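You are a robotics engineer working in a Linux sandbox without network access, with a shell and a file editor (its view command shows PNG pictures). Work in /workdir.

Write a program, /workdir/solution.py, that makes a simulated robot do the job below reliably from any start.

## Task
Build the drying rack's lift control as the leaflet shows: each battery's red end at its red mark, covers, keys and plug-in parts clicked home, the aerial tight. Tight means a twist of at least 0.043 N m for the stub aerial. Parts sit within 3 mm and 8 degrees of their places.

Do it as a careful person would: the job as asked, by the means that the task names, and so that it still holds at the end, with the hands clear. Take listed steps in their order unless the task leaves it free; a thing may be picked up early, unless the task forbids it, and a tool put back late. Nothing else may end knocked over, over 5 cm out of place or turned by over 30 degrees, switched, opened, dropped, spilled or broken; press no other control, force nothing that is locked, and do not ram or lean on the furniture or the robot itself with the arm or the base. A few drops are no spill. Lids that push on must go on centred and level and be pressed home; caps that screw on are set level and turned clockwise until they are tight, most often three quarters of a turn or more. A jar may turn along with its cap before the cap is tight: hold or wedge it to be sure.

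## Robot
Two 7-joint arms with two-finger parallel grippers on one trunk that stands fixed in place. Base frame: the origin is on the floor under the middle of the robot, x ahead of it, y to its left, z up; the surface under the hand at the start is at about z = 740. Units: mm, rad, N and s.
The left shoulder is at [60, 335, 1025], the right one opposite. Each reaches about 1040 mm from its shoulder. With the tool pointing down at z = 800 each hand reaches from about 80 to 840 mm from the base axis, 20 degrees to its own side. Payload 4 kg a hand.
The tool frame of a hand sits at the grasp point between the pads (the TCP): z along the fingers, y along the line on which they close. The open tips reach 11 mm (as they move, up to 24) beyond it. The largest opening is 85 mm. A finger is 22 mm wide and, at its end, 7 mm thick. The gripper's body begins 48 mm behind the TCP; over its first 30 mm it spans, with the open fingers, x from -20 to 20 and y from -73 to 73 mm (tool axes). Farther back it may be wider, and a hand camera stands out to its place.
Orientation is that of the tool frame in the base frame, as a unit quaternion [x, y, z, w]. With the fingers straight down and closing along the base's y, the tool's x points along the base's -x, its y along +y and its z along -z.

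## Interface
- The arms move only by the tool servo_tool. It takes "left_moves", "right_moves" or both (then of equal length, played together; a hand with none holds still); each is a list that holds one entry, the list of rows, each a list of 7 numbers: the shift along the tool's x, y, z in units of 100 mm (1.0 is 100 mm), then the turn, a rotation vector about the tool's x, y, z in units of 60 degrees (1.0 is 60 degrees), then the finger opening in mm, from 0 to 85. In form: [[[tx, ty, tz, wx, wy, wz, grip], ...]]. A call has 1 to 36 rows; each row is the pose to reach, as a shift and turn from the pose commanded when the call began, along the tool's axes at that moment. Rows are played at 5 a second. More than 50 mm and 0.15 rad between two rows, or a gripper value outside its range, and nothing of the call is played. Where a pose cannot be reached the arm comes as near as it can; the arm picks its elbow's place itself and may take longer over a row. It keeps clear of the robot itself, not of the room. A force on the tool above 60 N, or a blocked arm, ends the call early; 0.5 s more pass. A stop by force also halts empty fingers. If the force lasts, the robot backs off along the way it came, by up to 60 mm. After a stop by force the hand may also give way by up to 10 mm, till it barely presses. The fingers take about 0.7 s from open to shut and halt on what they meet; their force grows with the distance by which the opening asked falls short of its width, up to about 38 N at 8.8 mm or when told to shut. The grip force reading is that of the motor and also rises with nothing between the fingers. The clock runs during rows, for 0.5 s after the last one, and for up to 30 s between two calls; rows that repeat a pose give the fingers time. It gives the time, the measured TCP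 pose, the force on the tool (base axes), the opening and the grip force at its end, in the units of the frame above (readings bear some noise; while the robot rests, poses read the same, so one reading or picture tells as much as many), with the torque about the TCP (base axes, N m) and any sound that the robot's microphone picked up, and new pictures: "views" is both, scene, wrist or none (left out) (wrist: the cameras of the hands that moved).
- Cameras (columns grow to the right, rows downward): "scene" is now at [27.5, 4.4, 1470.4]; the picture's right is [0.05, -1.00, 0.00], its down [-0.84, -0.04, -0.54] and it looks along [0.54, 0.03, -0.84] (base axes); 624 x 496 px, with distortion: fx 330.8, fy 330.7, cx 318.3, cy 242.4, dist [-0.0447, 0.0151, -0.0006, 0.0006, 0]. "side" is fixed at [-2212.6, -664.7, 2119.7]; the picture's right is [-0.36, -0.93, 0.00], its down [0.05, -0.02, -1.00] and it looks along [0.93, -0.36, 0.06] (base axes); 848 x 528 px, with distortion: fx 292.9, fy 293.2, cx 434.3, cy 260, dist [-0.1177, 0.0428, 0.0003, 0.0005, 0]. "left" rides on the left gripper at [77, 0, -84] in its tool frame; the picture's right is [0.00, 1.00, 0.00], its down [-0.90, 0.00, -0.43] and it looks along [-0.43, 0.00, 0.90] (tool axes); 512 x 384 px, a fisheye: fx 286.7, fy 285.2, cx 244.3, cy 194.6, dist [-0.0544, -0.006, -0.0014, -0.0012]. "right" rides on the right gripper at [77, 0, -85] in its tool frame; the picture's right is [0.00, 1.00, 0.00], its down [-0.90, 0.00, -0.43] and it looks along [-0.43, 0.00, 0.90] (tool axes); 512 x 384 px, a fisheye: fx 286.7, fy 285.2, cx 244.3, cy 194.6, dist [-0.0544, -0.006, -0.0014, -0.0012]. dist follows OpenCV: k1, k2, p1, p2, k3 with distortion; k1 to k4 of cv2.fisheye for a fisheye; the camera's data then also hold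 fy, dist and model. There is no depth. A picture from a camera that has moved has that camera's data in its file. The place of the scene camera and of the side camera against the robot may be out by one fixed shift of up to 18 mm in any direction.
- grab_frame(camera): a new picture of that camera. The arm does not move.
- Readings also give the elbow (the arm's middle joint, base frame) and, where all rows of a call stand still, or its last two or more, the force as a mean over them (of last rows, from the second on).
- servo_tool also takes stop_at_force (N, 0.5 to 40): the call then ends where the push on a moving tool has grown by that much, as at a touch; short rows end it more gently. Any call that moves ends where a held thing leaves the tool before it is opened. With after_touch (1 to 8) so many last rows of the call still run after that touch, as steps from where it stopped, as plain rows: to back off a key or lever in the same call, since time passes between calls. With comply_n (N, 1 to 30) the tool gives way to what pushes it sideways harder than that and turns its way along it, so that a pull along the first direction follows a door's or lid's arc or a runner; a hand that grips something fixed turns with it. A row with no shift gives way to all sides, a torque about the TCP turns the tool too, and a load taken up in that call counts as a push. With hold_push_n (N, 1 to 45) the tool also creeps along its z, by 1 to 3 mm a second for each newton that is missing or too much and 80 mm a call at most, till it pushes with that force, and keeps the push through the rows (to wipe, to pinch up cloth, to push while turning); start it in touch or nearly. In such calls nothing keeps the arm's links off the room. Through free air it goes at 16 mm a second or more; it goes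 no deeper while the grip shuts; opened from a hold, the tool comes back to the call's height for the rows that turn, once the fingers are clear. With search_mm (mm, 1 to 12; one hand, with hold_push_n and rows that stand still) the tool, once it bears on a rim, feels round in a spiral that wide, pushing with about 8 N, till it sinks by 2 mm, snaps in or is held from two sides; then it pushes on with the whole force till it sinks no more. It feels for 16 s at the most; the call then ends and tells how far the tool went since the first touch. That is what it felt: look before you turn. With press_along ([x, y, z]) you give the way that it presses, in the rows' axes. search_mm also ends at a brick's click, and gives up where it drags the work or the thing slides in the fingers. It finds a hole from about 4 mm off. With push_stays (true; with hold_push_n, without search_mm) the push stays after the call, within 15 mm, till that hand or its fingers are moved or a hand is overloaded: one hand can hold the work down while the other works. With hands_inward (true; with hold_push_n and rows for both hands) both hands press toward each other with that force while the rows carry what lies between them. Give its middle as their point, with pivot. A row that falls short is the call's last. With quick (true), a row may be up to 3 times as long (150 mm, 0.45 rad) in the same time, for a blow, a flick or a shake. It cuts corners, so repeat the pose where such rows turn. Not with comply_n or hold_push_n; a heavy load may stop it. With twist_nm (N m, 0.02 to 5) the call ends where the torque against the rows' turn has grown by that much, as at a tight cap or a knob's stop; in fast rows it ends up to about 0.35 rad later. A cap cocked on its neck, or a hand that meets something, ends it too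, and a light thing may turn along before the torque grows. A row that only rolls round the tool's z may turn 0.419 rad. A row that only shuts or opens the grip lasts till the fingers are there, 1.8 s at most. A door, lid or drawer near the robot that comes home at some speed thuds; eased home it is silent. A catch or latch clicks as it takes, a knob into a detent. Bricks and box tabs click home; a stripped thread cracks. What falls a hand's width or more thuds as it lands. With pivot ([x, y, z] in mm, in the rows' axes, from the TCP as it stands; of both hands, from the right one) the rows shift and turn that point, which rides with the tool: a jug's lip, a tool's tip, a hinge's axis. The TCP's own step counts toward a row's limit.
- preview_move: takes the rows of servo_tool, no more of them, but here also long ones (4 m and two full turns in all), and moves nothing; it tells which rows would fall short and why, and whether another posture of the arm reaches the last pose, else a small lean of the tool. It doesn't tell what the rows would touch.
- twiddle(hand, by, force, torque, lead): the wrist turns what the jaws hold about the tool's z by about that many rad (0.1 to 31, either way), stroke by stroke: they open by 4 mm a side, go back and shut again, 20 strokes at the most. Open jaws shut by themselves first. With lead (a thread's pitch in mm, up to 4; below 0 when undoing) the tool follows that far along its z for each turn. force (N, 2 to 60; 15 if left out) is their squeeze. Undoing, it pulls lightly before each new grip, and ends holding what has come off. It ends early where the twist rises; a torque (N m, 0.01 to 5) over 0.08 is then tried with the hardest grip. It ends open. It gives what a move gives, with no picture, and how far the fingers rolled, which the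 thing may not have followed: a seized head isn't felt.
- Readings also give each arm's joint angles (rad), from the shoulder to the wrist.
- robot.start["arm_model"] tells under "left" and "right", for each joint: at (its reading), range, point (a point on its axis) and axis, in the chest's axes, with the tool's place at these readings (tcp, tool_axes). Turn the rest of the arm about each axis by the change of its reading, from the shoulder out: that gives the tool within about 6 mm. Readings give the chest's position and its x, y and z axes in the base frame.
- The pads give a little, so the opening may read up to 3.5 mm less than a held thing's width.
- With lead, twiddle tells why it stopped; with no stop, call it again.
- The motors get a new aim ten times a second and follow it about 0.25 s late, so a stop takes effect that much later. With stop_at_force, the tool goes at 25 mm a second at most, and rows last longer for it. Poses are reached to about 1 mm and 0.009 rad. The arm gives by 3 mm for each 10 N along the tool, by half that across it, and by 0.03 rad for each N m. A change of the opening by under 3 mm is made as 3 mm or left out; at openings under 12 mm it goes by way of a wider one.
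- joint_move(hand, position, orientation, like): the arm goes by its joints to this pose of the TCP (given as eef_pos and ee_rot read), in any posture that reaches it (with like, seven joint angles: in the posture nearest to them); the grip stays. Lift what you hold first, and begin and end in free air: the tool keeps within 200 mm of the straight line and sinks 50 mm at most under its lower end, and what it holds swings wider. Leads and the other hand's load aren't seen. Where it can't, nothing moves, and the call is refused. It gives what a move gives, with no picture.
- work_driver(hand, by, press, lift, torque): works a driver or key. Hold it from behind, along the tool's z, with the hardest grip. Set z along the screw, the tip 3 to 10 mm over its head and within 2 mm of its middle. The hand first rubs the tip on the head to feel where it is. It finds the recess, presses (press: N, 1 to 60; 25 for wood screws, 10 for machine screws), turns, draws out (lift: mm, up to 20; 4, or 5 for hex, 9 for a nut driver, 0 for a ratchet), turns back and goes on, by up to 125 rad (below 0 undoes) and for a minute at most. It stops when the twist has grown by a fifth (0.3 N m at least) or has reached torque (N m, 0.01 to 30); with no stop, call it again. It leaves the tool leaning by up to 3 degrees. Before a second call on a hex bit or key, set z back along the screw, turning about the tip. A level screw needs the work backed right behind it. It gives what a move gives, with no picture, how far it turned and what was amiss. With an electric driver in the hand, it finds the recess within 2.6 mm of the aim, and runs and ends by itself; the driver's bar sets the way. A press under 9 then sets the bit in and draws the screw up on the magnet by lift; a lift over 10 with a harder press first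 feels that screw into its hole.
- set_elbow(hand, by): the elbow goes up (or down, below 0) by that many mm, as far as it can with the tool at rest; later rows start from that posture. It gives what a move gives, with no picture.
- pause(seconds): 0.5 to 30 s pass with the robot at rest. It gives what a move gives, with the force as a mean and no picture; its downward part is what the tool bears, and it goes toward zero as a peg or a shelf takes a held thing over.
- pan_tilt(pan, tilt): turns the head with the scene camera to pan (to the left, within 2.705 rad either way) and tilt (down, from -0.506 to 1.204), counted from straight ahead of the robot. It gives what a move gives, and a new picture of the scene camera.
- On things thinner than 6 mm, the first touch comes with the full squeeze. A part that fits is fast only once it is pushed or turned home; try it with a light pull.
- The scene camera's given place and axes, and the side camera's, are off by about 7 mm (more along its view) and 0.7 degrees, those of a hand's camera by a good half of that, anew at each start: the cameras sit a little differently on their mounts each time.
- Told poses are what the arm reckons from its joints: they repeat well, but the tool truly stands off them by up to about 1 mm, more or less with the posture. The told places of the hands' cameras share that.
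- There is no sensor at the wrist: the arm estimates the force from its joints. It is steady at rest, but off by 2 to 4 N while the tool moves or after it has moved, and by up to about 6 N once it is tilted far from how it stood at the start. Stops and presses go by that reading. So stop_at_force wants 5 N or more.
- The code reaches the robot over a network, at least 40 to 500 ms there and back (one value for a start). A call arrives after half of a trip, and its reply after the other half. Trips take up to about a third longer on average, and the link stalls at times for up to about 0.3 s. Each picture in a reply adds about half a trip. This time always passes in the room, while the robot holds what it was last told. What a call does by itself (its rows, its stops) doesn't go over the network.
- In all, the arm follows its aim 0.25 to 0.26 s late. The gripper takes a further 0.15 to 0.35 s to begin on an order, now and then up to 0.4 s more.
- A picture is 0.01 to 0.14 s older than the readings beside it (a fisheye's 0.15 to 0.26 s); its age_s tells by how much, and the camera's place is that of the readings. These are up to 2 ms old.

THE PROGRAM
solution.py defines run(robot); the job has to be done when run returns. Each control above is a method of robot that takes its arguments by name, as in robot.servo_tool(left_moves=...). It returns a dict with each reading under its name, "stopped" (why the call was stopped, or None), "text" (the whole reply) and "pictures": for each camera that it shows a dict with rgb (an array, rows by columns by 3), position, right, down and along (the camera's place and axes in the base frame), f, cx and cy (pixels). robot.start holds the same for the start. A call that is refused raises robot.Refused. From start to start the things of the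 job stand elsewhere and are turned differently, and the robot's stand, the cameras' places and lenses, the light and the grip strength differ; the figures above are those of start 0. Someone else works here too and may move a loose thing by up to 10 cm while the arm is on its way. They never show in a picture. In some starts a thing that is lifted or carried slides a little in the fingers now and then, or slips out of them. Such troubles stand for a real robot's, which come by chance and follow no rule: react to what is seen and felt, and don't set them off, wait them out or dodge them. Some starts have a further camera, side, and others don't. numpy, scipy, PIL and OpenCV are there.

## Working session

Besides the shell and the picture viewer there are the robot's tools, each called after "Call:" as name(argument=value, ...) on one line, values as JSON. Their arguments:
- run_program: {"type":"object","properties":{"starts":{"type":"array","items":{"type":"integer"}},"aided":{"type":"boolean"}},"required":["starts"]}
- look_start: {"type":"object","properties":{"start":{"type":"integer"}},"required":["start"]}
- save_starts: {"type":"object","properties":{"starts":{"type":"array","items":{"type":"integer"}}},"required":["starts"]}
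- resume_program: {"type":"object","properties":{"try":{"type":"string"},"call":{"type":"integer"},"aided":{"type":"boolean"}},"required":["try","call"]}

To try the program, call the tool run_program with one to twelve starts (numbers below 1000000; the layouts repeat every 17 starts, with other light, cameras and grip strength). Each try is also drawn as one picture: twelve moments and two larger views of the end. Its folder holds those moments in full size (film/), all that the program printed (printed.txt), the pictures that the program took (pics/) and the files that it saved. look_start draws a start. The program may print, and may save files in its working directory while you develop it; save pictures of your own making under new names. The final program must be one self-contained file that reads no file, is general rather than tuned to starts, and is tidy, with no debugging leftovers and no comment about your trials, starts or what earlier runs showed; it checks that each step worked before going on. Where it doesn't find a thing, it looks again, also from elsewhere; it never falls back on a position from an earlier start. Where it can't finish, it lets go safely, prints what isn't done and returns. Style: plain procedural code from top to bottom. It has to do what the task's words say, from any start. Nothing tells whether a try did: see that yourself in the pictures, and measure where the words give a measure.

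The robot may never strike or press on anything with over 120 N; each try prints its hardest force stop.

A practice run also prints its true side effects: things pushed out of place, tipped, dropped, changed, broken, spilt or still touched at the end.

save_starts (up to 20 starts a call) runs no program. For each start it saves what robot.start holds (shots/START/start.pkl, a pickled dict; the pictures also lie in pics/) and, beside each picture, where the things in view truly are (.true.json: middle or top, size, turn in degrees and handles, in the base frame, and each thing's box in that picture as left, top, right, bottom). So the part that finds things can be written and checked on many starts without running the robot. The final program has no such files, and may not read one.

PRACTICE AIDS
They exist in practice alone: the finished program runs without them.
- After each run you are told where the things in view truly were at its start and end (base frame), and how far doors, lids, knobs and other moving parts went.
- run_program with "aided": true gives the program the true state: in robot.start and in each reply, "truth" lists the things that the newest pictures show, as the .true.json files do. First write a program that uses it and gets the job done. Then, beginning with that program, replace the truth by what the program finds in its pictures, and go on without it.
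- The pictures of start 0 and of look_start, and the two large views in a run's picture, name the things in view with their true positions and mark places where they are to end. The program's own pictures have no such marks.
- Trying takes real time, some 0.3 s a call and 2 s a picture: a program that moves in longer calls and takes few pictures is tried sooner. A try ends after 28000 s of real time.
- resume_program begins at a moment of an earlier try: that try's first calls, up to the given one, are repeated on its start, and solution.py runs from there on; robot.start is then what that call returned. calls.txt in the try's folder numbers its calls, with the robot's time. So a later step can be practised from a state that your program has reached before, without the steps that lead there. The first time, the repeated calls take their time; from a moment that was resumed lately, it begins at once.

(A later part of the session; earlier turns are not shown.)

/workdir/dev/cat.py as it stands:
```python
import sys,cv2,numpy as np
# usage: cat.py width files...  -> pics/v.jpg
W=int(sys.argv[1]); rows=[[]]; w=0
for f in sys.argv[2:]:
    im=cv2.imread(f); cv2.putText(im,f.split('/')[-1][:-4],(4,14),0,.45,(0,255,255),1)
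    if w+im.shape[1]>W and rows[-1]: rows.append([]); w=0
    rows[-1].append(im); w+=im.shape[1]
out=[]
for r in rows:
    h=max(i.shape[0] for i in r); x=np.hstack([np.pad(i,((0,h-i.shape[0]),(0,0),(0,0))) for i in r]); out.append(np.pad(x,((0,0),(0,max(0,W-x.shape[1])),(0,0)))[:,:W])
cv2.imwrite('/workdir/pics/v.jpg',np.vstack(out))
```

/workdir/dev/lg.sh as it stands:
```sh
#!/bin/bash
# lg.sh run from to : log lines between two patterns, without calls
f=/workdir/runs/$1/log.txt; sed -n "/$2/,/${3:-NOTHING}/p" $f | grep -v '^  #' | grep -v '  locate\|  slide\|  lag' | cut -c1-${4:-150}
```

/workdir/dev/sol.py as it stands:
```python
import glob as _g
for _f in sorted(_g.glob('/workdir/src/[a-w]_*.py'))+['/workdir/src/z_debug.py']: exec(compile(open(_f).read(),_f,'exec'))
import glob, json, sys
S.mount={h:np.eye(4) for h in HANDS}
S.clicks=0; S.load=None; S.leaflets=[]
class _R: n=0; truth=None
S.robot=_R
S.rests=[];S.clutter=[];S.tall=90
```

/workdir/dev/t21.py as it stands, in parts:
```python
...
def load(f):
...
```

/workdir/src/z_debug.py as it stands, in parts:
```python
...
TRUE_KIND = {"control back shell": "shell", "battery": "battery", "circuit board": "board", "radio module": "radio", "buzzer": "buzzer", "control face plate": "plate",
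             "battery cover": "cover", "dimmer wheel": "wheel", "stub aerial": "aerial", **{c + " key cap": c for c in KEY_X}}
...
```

```bash
cd /workdir; dev/lg.sh 028_start3 "STEP board" "STEP cover" | awk '!/engage/ || ++n%6==1'; grep -h "  #" runs/028_start*/log.txt | grep -o "(row [0-9]*: [^;]*" | sed 's/(row [0-9]*: //' | sort | uniq -c; sed -n '/call 346/,/TROUBLE/p' runs/028_start3/log.txt | cut -c1-270 | tail -5
```

```text
STEP board 80
  inspect board 0.34 shift [-0.1  -0.12 -0.25] turn [0.08 0.13 0.23] z 6.1 ERR [ 0.2  0.3 -0.5] tilt 14
board left True 12.9 [378.54 235.52 767.2 ] lean 24 call 84
  relocate board 0.41 shift [-0.87 -0.33  0.04] turn [-0.    0.   -0.34] z 6.1 ERR [-0.7  0.  -0.5] tilt 14
TROUBLE the fingers missed the board
  inspect board 0.39 shift [-0.61  0.12  0.01] turn [0.42 0.76 0.33] z 5.6 ERR [-0.8  0.3 -0.6] tilt 5
board left True 10.6 [381.62 226.19 767.09] lean 8 call 126
  relocate board 0.44 shift [-0.41 -0.14  0.01] turn [-0.   -0.   -0.33] z 5.6 ERR [-1.2  0.2 -0.6] tilt 5
  hold board 0.64 shift [-0.24 -0.52  0.39] turn [-0.09  2.33 -0.24] z 53.1 ERR [ 0.2  0.3 -0.1] tilt 2
  hold board 0.65 shift [-0.02  0.14 -0.12] turn [0.01 0.03 0.01] z 38.3 ERR [-0.1  0.3  0.1] tilt 0
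  relocate shell 0.38 shift [-0.    0.3   0.05] turn [0.  0.  0.3] z 0.1 ERR [0.5 0.3 0.1] tilt 0
  engage board [0. 0.] [-0.17 -0.68  0.89] 0
  press board [-0.17 -0.88  0.89] 0
  follow shell 0.40 shift [-0.29  1.36 -0.01] turn [-0.01 -0.   -0.2 ] z 0.1 ERR [0.2 2.6 0. ] tilt 0
  thumb board 25 [ 0.08 -1.28  0.72] 0
STEP buzzer 145
  inspect buzzer 0.25 shift [-0.27  0.46 -0.01] turn [-0.    0.    0.05] z 0.0 ERR [-0.3  0.2 -0.6] tilt 0
buzzer left True 10.6 [428.73  98.19 766.39] lean 0 call 149
  relocate buzzer 0.32 shift [-0.33  0.24  0.  ] turn [ 0.   -0.    0.68] z 0.0 ERR [-0.6  0.4 -0.6] tilt 0
  hold buzzer 0.42 shift [-0.34 -0.12  0.01] turn [-0.03 -0.1   0.  ] z 40.0 ERR [-0.7  0.8 -0.6] tilt 0
  relocate shell 0.23 shift [-0.56 -1.84  0.03] turn [-0.    0.   -0.09] z 0.1 ERR [-0.4  0.8  0.1] tilt 0
  press buzzer [ 0.25 -0.21 -0.12] 1
STEP radio 165
  inspect radio 0.26 shift [ 3.77 -1.33  2.02] turn [  7.42 -22.41  -9.03] z 2.4 ERR [-1.5 -1.   1.2] tilt 0
radio left True 8.7 [440.88  84.14 771.13] lean 4 call 169
  relocate radio 0.43 shift [-0.23  1.38 -0.  ] turn [ 0.    0.   -0.27] z 2.4 ERR [-1.7  0.3  1.2] tilt 0
  hold radio 0.57 shift [ 0.48 -0.24  0.01] turn [-0.06 -0.75 -0.07] z 40.2 ERR [-0.1  0.1  1.4] tilt 23
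  relocate shell 0.40 shift [ 1.32 -0.73  0.07] turn [-0.01  0.    0.27] z 0.2 ERR [-0.   0.1  0.1] tilt 0
  engage radio [-0.75  0.  ] [ 0.08  0.61 11.31] 0
  engage radio [-1.    0.25] [-0.42 -2.29 10.21] 0
  engage radio [0.25 1.5 ] [0.18 1.91 6.21] 0
TROUBLE the radio does not go in
  hold radio 0.56 shift [ 0.03 -0.07 -0.01] turn [ 0.01  0.29 -0.27] z 33.2 ERR [-1.8  0.3  1. ] tilt 5
  inspect radio 0.56 shift [ 0.31 -0.43 -0.01] turn [ 0.   -0.    0.03] z 0.0 ERR [ 0.2 -0.5 -0.8] tilt 0
radio left True 9.6 [451.38  86.99 767.74] lean 20 call 265
  relocate radio 0.69 shift [-0.98  1.15  0.  ] turn [-0.    0.   -0.01] z 0.0 ERR [-0.8  0.6 -0.8] tilt 0
  hold radio 0.74 shift [-1.17 -0.41 -0.21] turn [-0.02 -0.66 -0.36] z 41.7 ERR [ 0.5  0.9 -0.1] tilt 0
  relocate shell 0.36 shift [-0.29  0.45  0.06] turn [-0.01 -0.    0.13] z 0.1 ERR [0.3 1.8 0.1] tilt 0
  press radio [ 0.97 -0.36  1.49] 0
  follow shell 0.39 shift [-0.7  -0.88  0.05] turn [-0.   -0.   -0.53] z 0.2 ERR [0.6 1.  0.1] tilt 0
  thumb radio 25 [1.06 0.06 2.05] 0
  thumb radio 38 [1.46 0.06 0.95] 1
STEP cover 290
      2 joint 5, 7 at its end (1 is at the shoulder)
      2 the arm would meet the robot's body
  #352 servo r 4  [423.3, -59.4, 796.6] F [0.6, -1.5, 0.0] g 18.4 el [372, -420, 1292] q [-0.3  0.9 -0.6  2.1 -1.2  0.3 -0.5]
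  #353 set_e r  {'hand': 'right', 'by': 100} [423.3, -59.4, 796.4] F [0.9, -1.3, 0.5] g 18.4 el [362, -350, 1317] q [-0.   0.8 -0.3  2.1 -1.4  0.6 -0.4] right hand out of reach, approached as far as the arm can: row 1
  #354 servo r 36  [331.5, 36.4, 851.3] F [-0.5, -1.9, -0.8] g 18.4 el [7, -74, 1355] q [ 1.8  0.7  0.8  2.  -3.  -0.4 -3.1] right hand out of reach, approached as far as the arm can: row 36 (row 36: the arm would meet the robot's body; short by 2.0 mm and 0.087 rad)
  #355 servo r 21  [331.5, 36.2, 851.4] F [-0.5, -1.9, -0.8] g 18.4 el [8, -75, 1355] q [ 1.8  0.7  0.8  2.  -3.  -0.4 -3.1] right hand out of reach, approached as far as the arm can: row 1 (row 1: the arm would meet the robot's body; short by 4.0 mm and 0.105 rad)
TROUBLE the right hand did not get there
```

```bash
cd /workdir; python3 dev/cat.py 1200 runs/028_start0/{281_inspect,284_relocate,297_relocate,333_relocate,346_relocate,352_hold}_aerial.jpg runs/028_start2/{556_inspect,558_relocate,421_hold}_aerial.jpg runs/028_start3/169_inspect_radio.jpg 2>&1 | tail -1; ls runs/028_start0/*aerial.jpg runs/028_start2/*aerial.jpg | cut -d/ -f2- | tr '\n' ' '; grep twidd runs/028_start2/log.txt | sed -n '1,3p;31,40p' | cut -c1-420
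```

```text
AttributeError: 'NoneType' object has no attribute 'shape'
028_start0/281_inspect_aerial.jpg 028_start0/283_relocate_aerial.jpg 028_start0/290_hold_aerial.jpg 028_start0/297_relocate_aerial.jpg 028_start0/330_inspect_aerial.jpg 028_start0/333_relocate_aerial.jpg 028_start0/339_hold_aerial.jpg 028_start0/346_relocate_aerial.jpg 028_start0/352_hold_aerial.jpg 028_start2/398_inspect_aerial.jpg 028_start2/401_relocate_aerial.jpg 028_start2/407_hold_aerial.jpg 028_start2/414_relocate_aerial.jpg 028_start2/421_hold_aerial.jpg 028_start2/519_inspect_aerial.jpg 028_start2/556_inspect_aerial.jpg 028_start2/558_relocate_aerial.jpg 028_start2/594_inspect_aerial.jpg 028_start2/596_relocate_aerial.jpg 028_start2/602_hold_aerial.jpg 028_start2/608_relocate_aerial.jpg 028_start2/614_hold_aerial.jpg 028_start2/621_relocate_aerial.jpg 028_start2/628_hold_aerial.jpg   #424 twidd r  {'hand': 'right', 'by': 3.141592653589793, 'force': 20, 'torque': 0.05, 'lead': 1.5} [548.0, -11.0, 801.0] F [-1.7, 1.2, 1.5] g 28.1 el [301, -95, 1277] q [ 0.8  0.9  0.4  1.3 -0.4  1.  -0.9] fingers rolled: 3.142 strokes: 2
  #427 twidd r  {'hand': 'right', 'by': 3.141592653589793, 'force': 20, 'torque': 0.05, 'lead': 1.5} [548.5, -13.5, 799.4] F [-1.7, 0.7, 2.0] g 0.0 el [369, -206, 1282] q [ 0.4  0.9 -0.3  1.3  0.3  1.   1.7] fingers rolled: 0.0 strokes: 0 stopped: the jaws are shut, and hold nothing
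  #430 twidd r  {'hand': 'right', 'by': 3.141592653589793, 'force': 20, 'torque': 0.05, 'lead': 1.5} [548.7, -13.7, 800.2] F [-1.6, 0.0, 1.2] g 0.0 el [369, -207, 1283] q [ 0.4  0.9 -0.3  1.3  0.3  1.   1.7] fingers rolled: 0.0 strokes: 0 stopped: the jaws are shut, and hold nothing
  #631 twidd r  {'hand': 'right', 'by': 3.141592653589793, 'force': 20, 'torque': 0.05, 'lead': 1.5} [546.2, -11.7, 796.8] F [-1.7, 0.3, 0.9] g 28.4 el [322, -132, 1288] q [ 0.7  0.9  0.2  1.3 -0.2  1.  -1.1] fingers rolled: 3.142 strokes: 2
  #635 twidd r  {'hand': 'right', 'by': 3.141592653589793, 'force': 20, 'torque': 0.05, 'lead': 1.5} [546.7, -12.7, 795.4] F [-1.9, 0.0, 0.2] g 28.4 el [303, -103, 1283] q [ 0.8  0.9  0.4  1.3 -0.4  1.  -1. ] fingers rolled: 3.142 strokes: 2
  #638 twidd r  {'hand': 'right', 'by': 3.141592653589793, 'force': 20, 'torque': 0.05, 'lead': 1.5} [547.3, -13.4, 795.3] F [-1.8, 0.3, 1.1] g 28.4 el [312, -117, 1286] q [ 0.7  0.9  0.3  1.3 -0.3  1.  -1. ] fingers rolled: 3.142 strokes: 2
  #642 twidd r  {'hand': 'right', 'by': 3.141592653589793, 'force': 20, 'torque': 0.05, 'lead': 1.5} [547.2, -14.6, 795.4] F [-1.4, 0.9, 0.3] g 28.4 el [306, -107, 1283] q [ 0.8  0.9  0.4  1.3 -0.3  1.  -1. ] fingers rolled: 3.142 strokes: 2
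  #646 twidd r  {'hand': 'right', 'by': 3.141592653589793, 'force': 20, 'torque': 0.05, 'lead': 1.5} [547.0, -13.7, 796.1] F [-1.1, -0.3, 0.5] g 28.4 el [308, -111, 1286] q [ 0.7  0.9  0.3  1.3 -0.3  1.  -1. ] fingers rolled: 3.142 strokes: 2
  #650 twidd r  {'hand': 'right', 'by': 3.141592653589793, 'force': 20, 'torque': 0.05, 'lead': 1.5} [546.7, -14.6, 795.9] F [-0.7, -0.9, 3.4] g 28.1 el [314, -120, 1287] q [ 0.7  0.9  0.3  1.3 -0.2  1.   0.2] fingers rolled: 2.513 strokes: 3 stopped: the twist at the wrist rose to the torque asked for
  #653 twidd r  {'hand': 'right', 'by': 0.5, 'force': 20, 'torque': 0.075, 'lead': 1.5} [546.4, -15.7, 796.4] F [-1.0, -0.1, 1.4] g 28.4 el [357, -188, 1287] q [ 0.5  0.9 -0.2  1.3  0.2  1.   1.7] fingers rolled: 0.035 strokes: 2 stopped: the twist at the wrist rose to the torque asked for
```

```bash
cd /workdir; python3 dev/cat.py 1200 runs/028_start0/{281_inspect,283_relocate,297_relocate,333_relocate,346_relocate}_aerial.jpg runs/028_start2/{556_inspect,558_relocate}_aerial.jpg runs/028_start3/169_inspect_radio.jpg runs/028_start0/352_hold_aerial.jpg
```

```text
(no output)
```

View /workdir/pics/v.jpg

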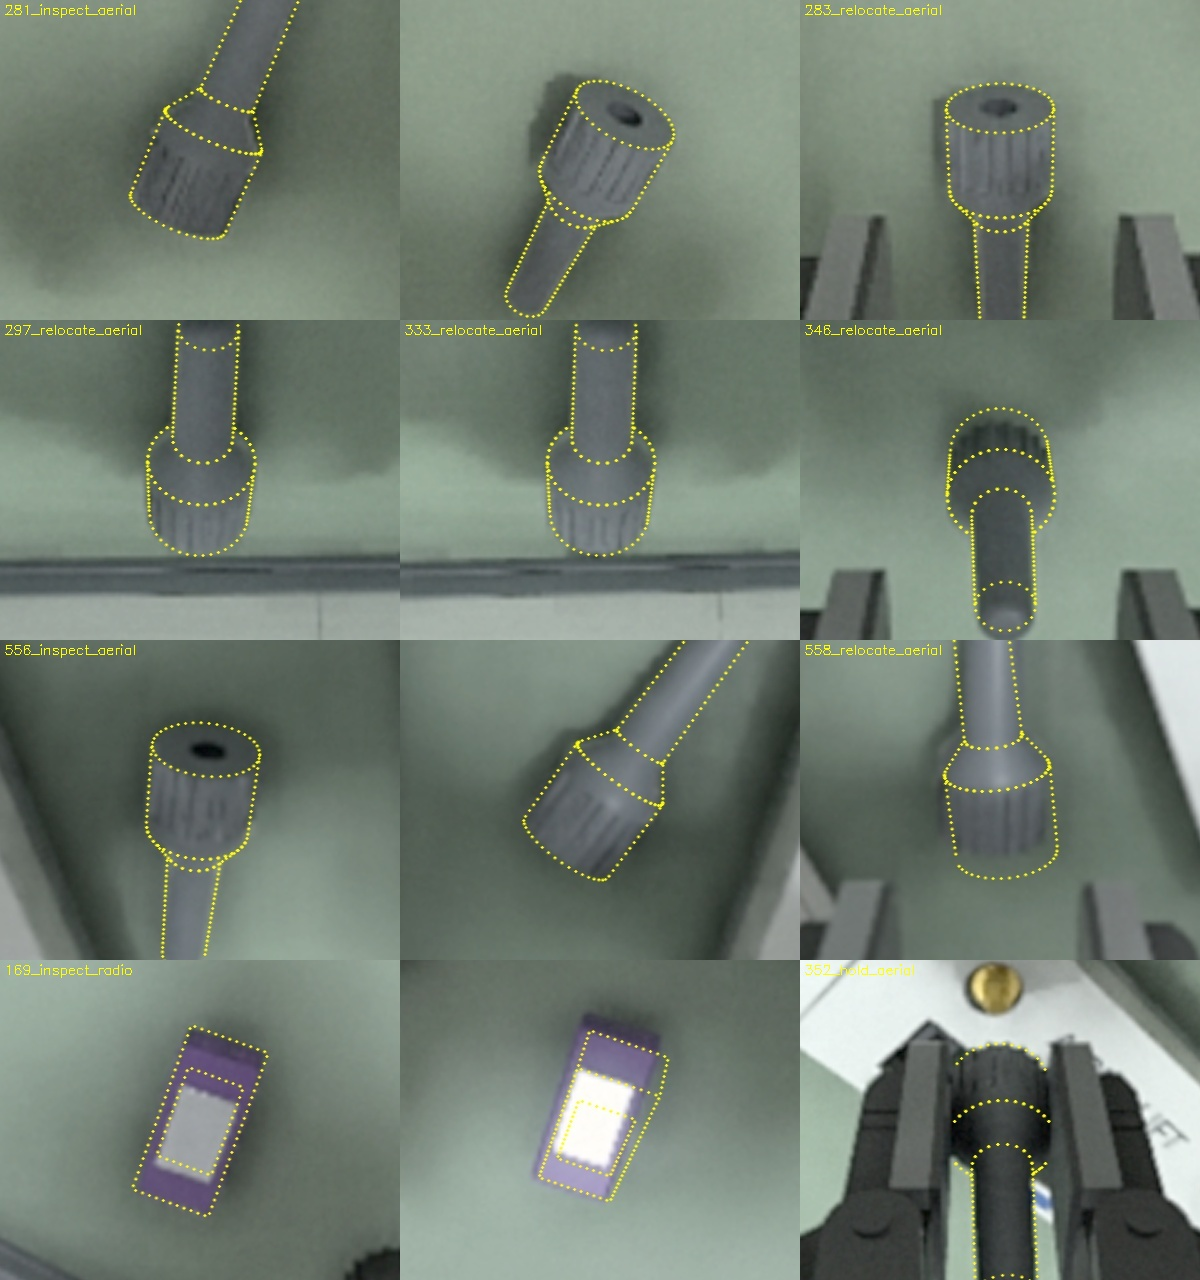

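```bash
cd /workdir; sed -n '/call 84/,/TROUBLE/p' runs/028_start3/log.txt | cut -c1-200; cd dev;  cat > t25.py <<'E'
from sol import *
import os
# when did things move without being the one handled
for run in sys.argv[1:]:
    last={}; out=[]
    for f in sorted(glob.glob('../runs/%s/[0-9]*_*.pkl'%run),key=lambda f:int(os.path.basename(f).split('_')[0])):
        d=pickle.load(open(f,'rb'))
        for t in d['truth'] or []:
            k=TRUE_KIND.get(t['name'],t['name'])
            if k=='battery' or k in [a for a,_ in d['taken']] or (d['todo'] and k==d['todo'][0]): last.pop(k,None); continue
            if k in last and norm(np.subtract(t['centre'],last[k][1]))>(2.5 if k!='shell' else 3.5):
                out.append('%s %s -> %s %s'%(k,last[k][0],os.path.basename(f)[:-4],np.subtract(t['centre'],last[k][1])))
            last[k]=(os.path.basename(f)[:-4],t['centre'])
    print(run); print('\n'.join('  '+o for o in out))
E
python3 t25.py 028_start{0,1,2,3}
```

```text
board left True 12.9 [378.54 235.52 767.2 ] lean 24 call 84
  #85 servo l 8  [378.2, 235.0, 811.6] F [-1.2, -0.9, -0.1] g 61.3 el [269, 390, 1385] q [-0.3  0.5 -0.2  2.2 -0.7  0.5 -0.2]
  #86 grab_frame {'camera': 'left'}
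  relocate board 0.41 shift [-0.87 -0.33  0.04] turn [-0.    0.   -0.34] z 6.1 ERR [-0.7  0.  -0.5] tilt 14
  #87 servo l 2  [378.0, 234.9, 789.0] F [0.9, -0.4, -0.6] g 61.3 el [292, 402, 1369] q [-0.3  0.6 -0.2  2.2 -0.7  0.4 -0.1]
  #88 servo l 6 {'stop_at_force': 12} [377.3, 234.9, 768.9] F [-1.3, 1.0, 6.1] g 61.6 el [311, 413, 1352] q [-0.3  0.7 -0.3  2.3 -0.7  0.4 -0.1]
  #89 servo l 6  [378.0, 235.3, 770.5] F [-0.5, 0.8, 9.3] g 41.3 el [309, 414, 1354] q [-0.3  0.7 -0.3  2.3 -0.7  0.4 -0.1]
  #90 servo l 4  [377.8, 235.3, 770.5] F [-0.1, -0.3, -0.6] g 61.6 el [309, 414, 1354] q [-0.3  0.7 -0.3  2.3 -0.7  0.4 -0.1]
  #91 servo l 6  [378.1, 235.2, 812.3] F [-0.2, 0.3, -0.4] g 61.6 el [268, 390, 1385] q [-0.3  0.5 -0.2  2.2 -0.7  0.5 -0.2]
TROUBLE the fingers missed the board
028_start0
  control leaflet 352_relocate_shell -> 356_follow_shell [3. 1. 0.]
  control leaflet 416_follow_shell -> 451_hold_green [2. 2. 0.]
028_start1

028_start2
  shell 056_hold_battery -> 107_hold_battery [4. 3. 0.]
  shell 153_relocate_shell -> 204_hold_battery [2. 6. 0.]
028_start3
  buzzer 077_follow_shell -> 126_inspect_board [ 65. -75.   0.]
  wheel 086_relocate_board -> 126_inspect_board [11.  0.  0.]
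  radio 151_relocate_buzzer -> 157_hold_buzzer [5. 0. 0.]
  green 518_relocate_shell -> 524_follow_shell [ 2. -4.  0.]
  shell 602_relocate_wheel -> 638_inspect_wheel [-1. 17.  0.]
  green 602_relocate_wheel -> 638_inspect_wheel [  2. -11.   0.]
  shell 786_follow_shell -> 797_inspect_wheel [  2. -14.   0.]
```

```bash
cd /workdir; python3 dev/cat.py 1200 runs/028_start3/{084_inspect,086_relocate,126_inspect,129_relocate}_board.jpg 2>&1 | tail -1 ; ls runs/028_start3/*board.jpg
```

```text
AttributeError: 'NoneType' object has no attribute 'shape'
runs/028_start3/084_inspect_board.jpg
runs/028_start3/086_relocate_board.jpg
runs/028_start3/126_inspect_board.jpg
runs/028_start3/128_relocate_board.jpg
runs/028_start3/134_hold_board.jpg
runs/028_start3/136_hold_board.jpg
```

View /workdir/pics/v.jpg

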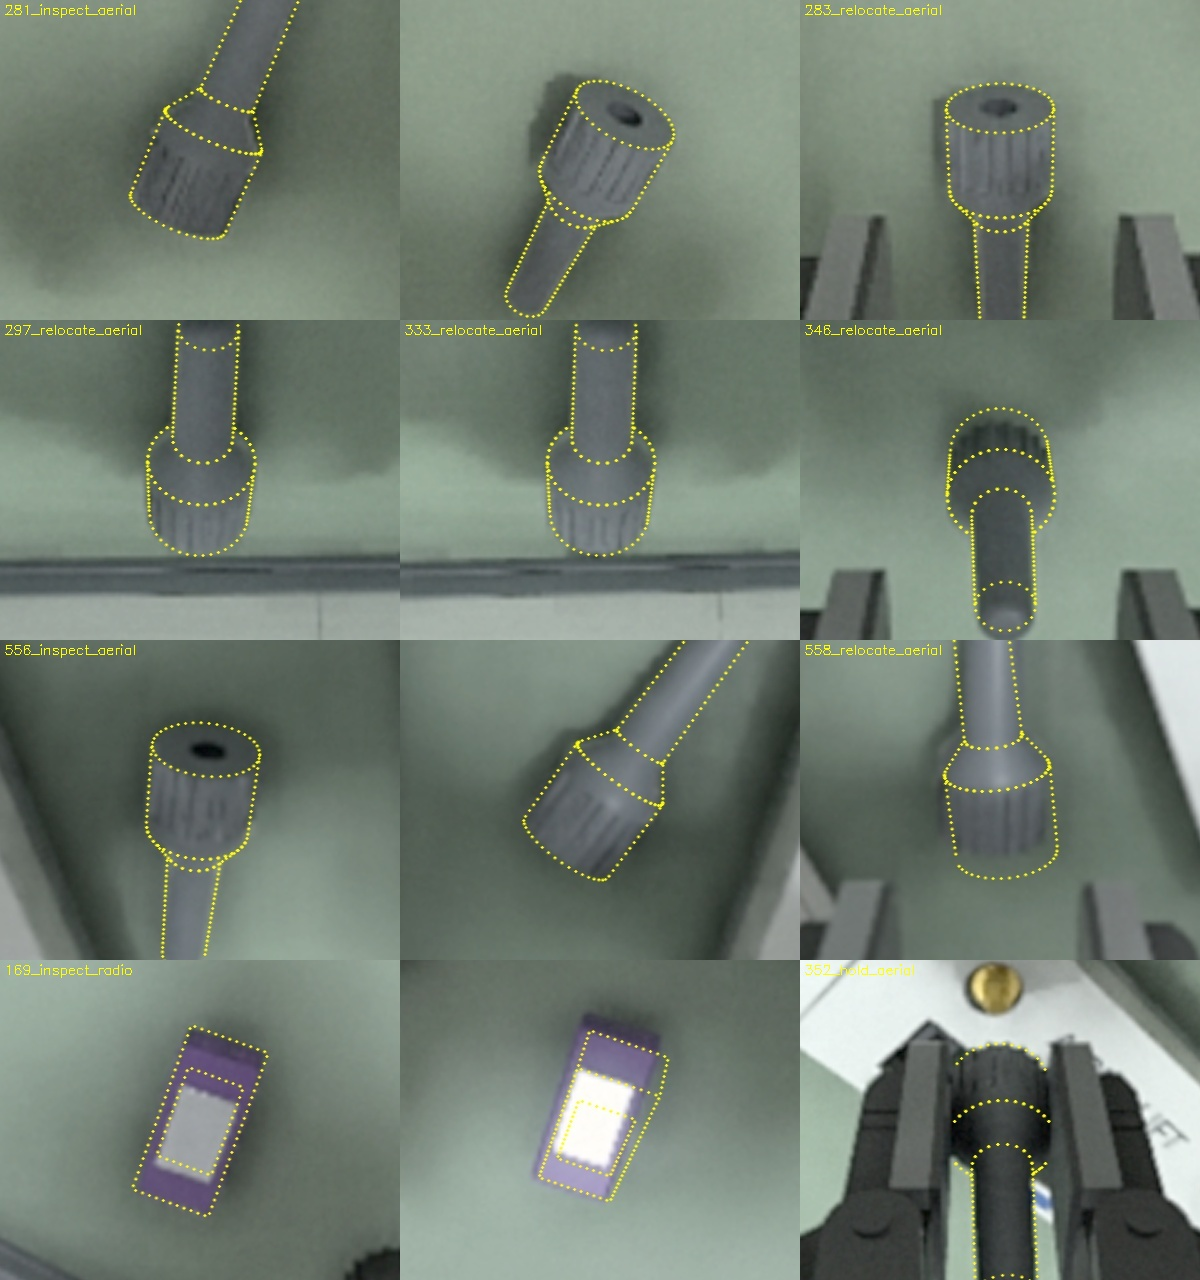

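```bash
cd /workdir; python3 dev/cat.py 1200 runs/028_start3/{084_inspect,086_relocate,126_inspect,128_relocate}_board.jpg
```

```text
(no output)
```

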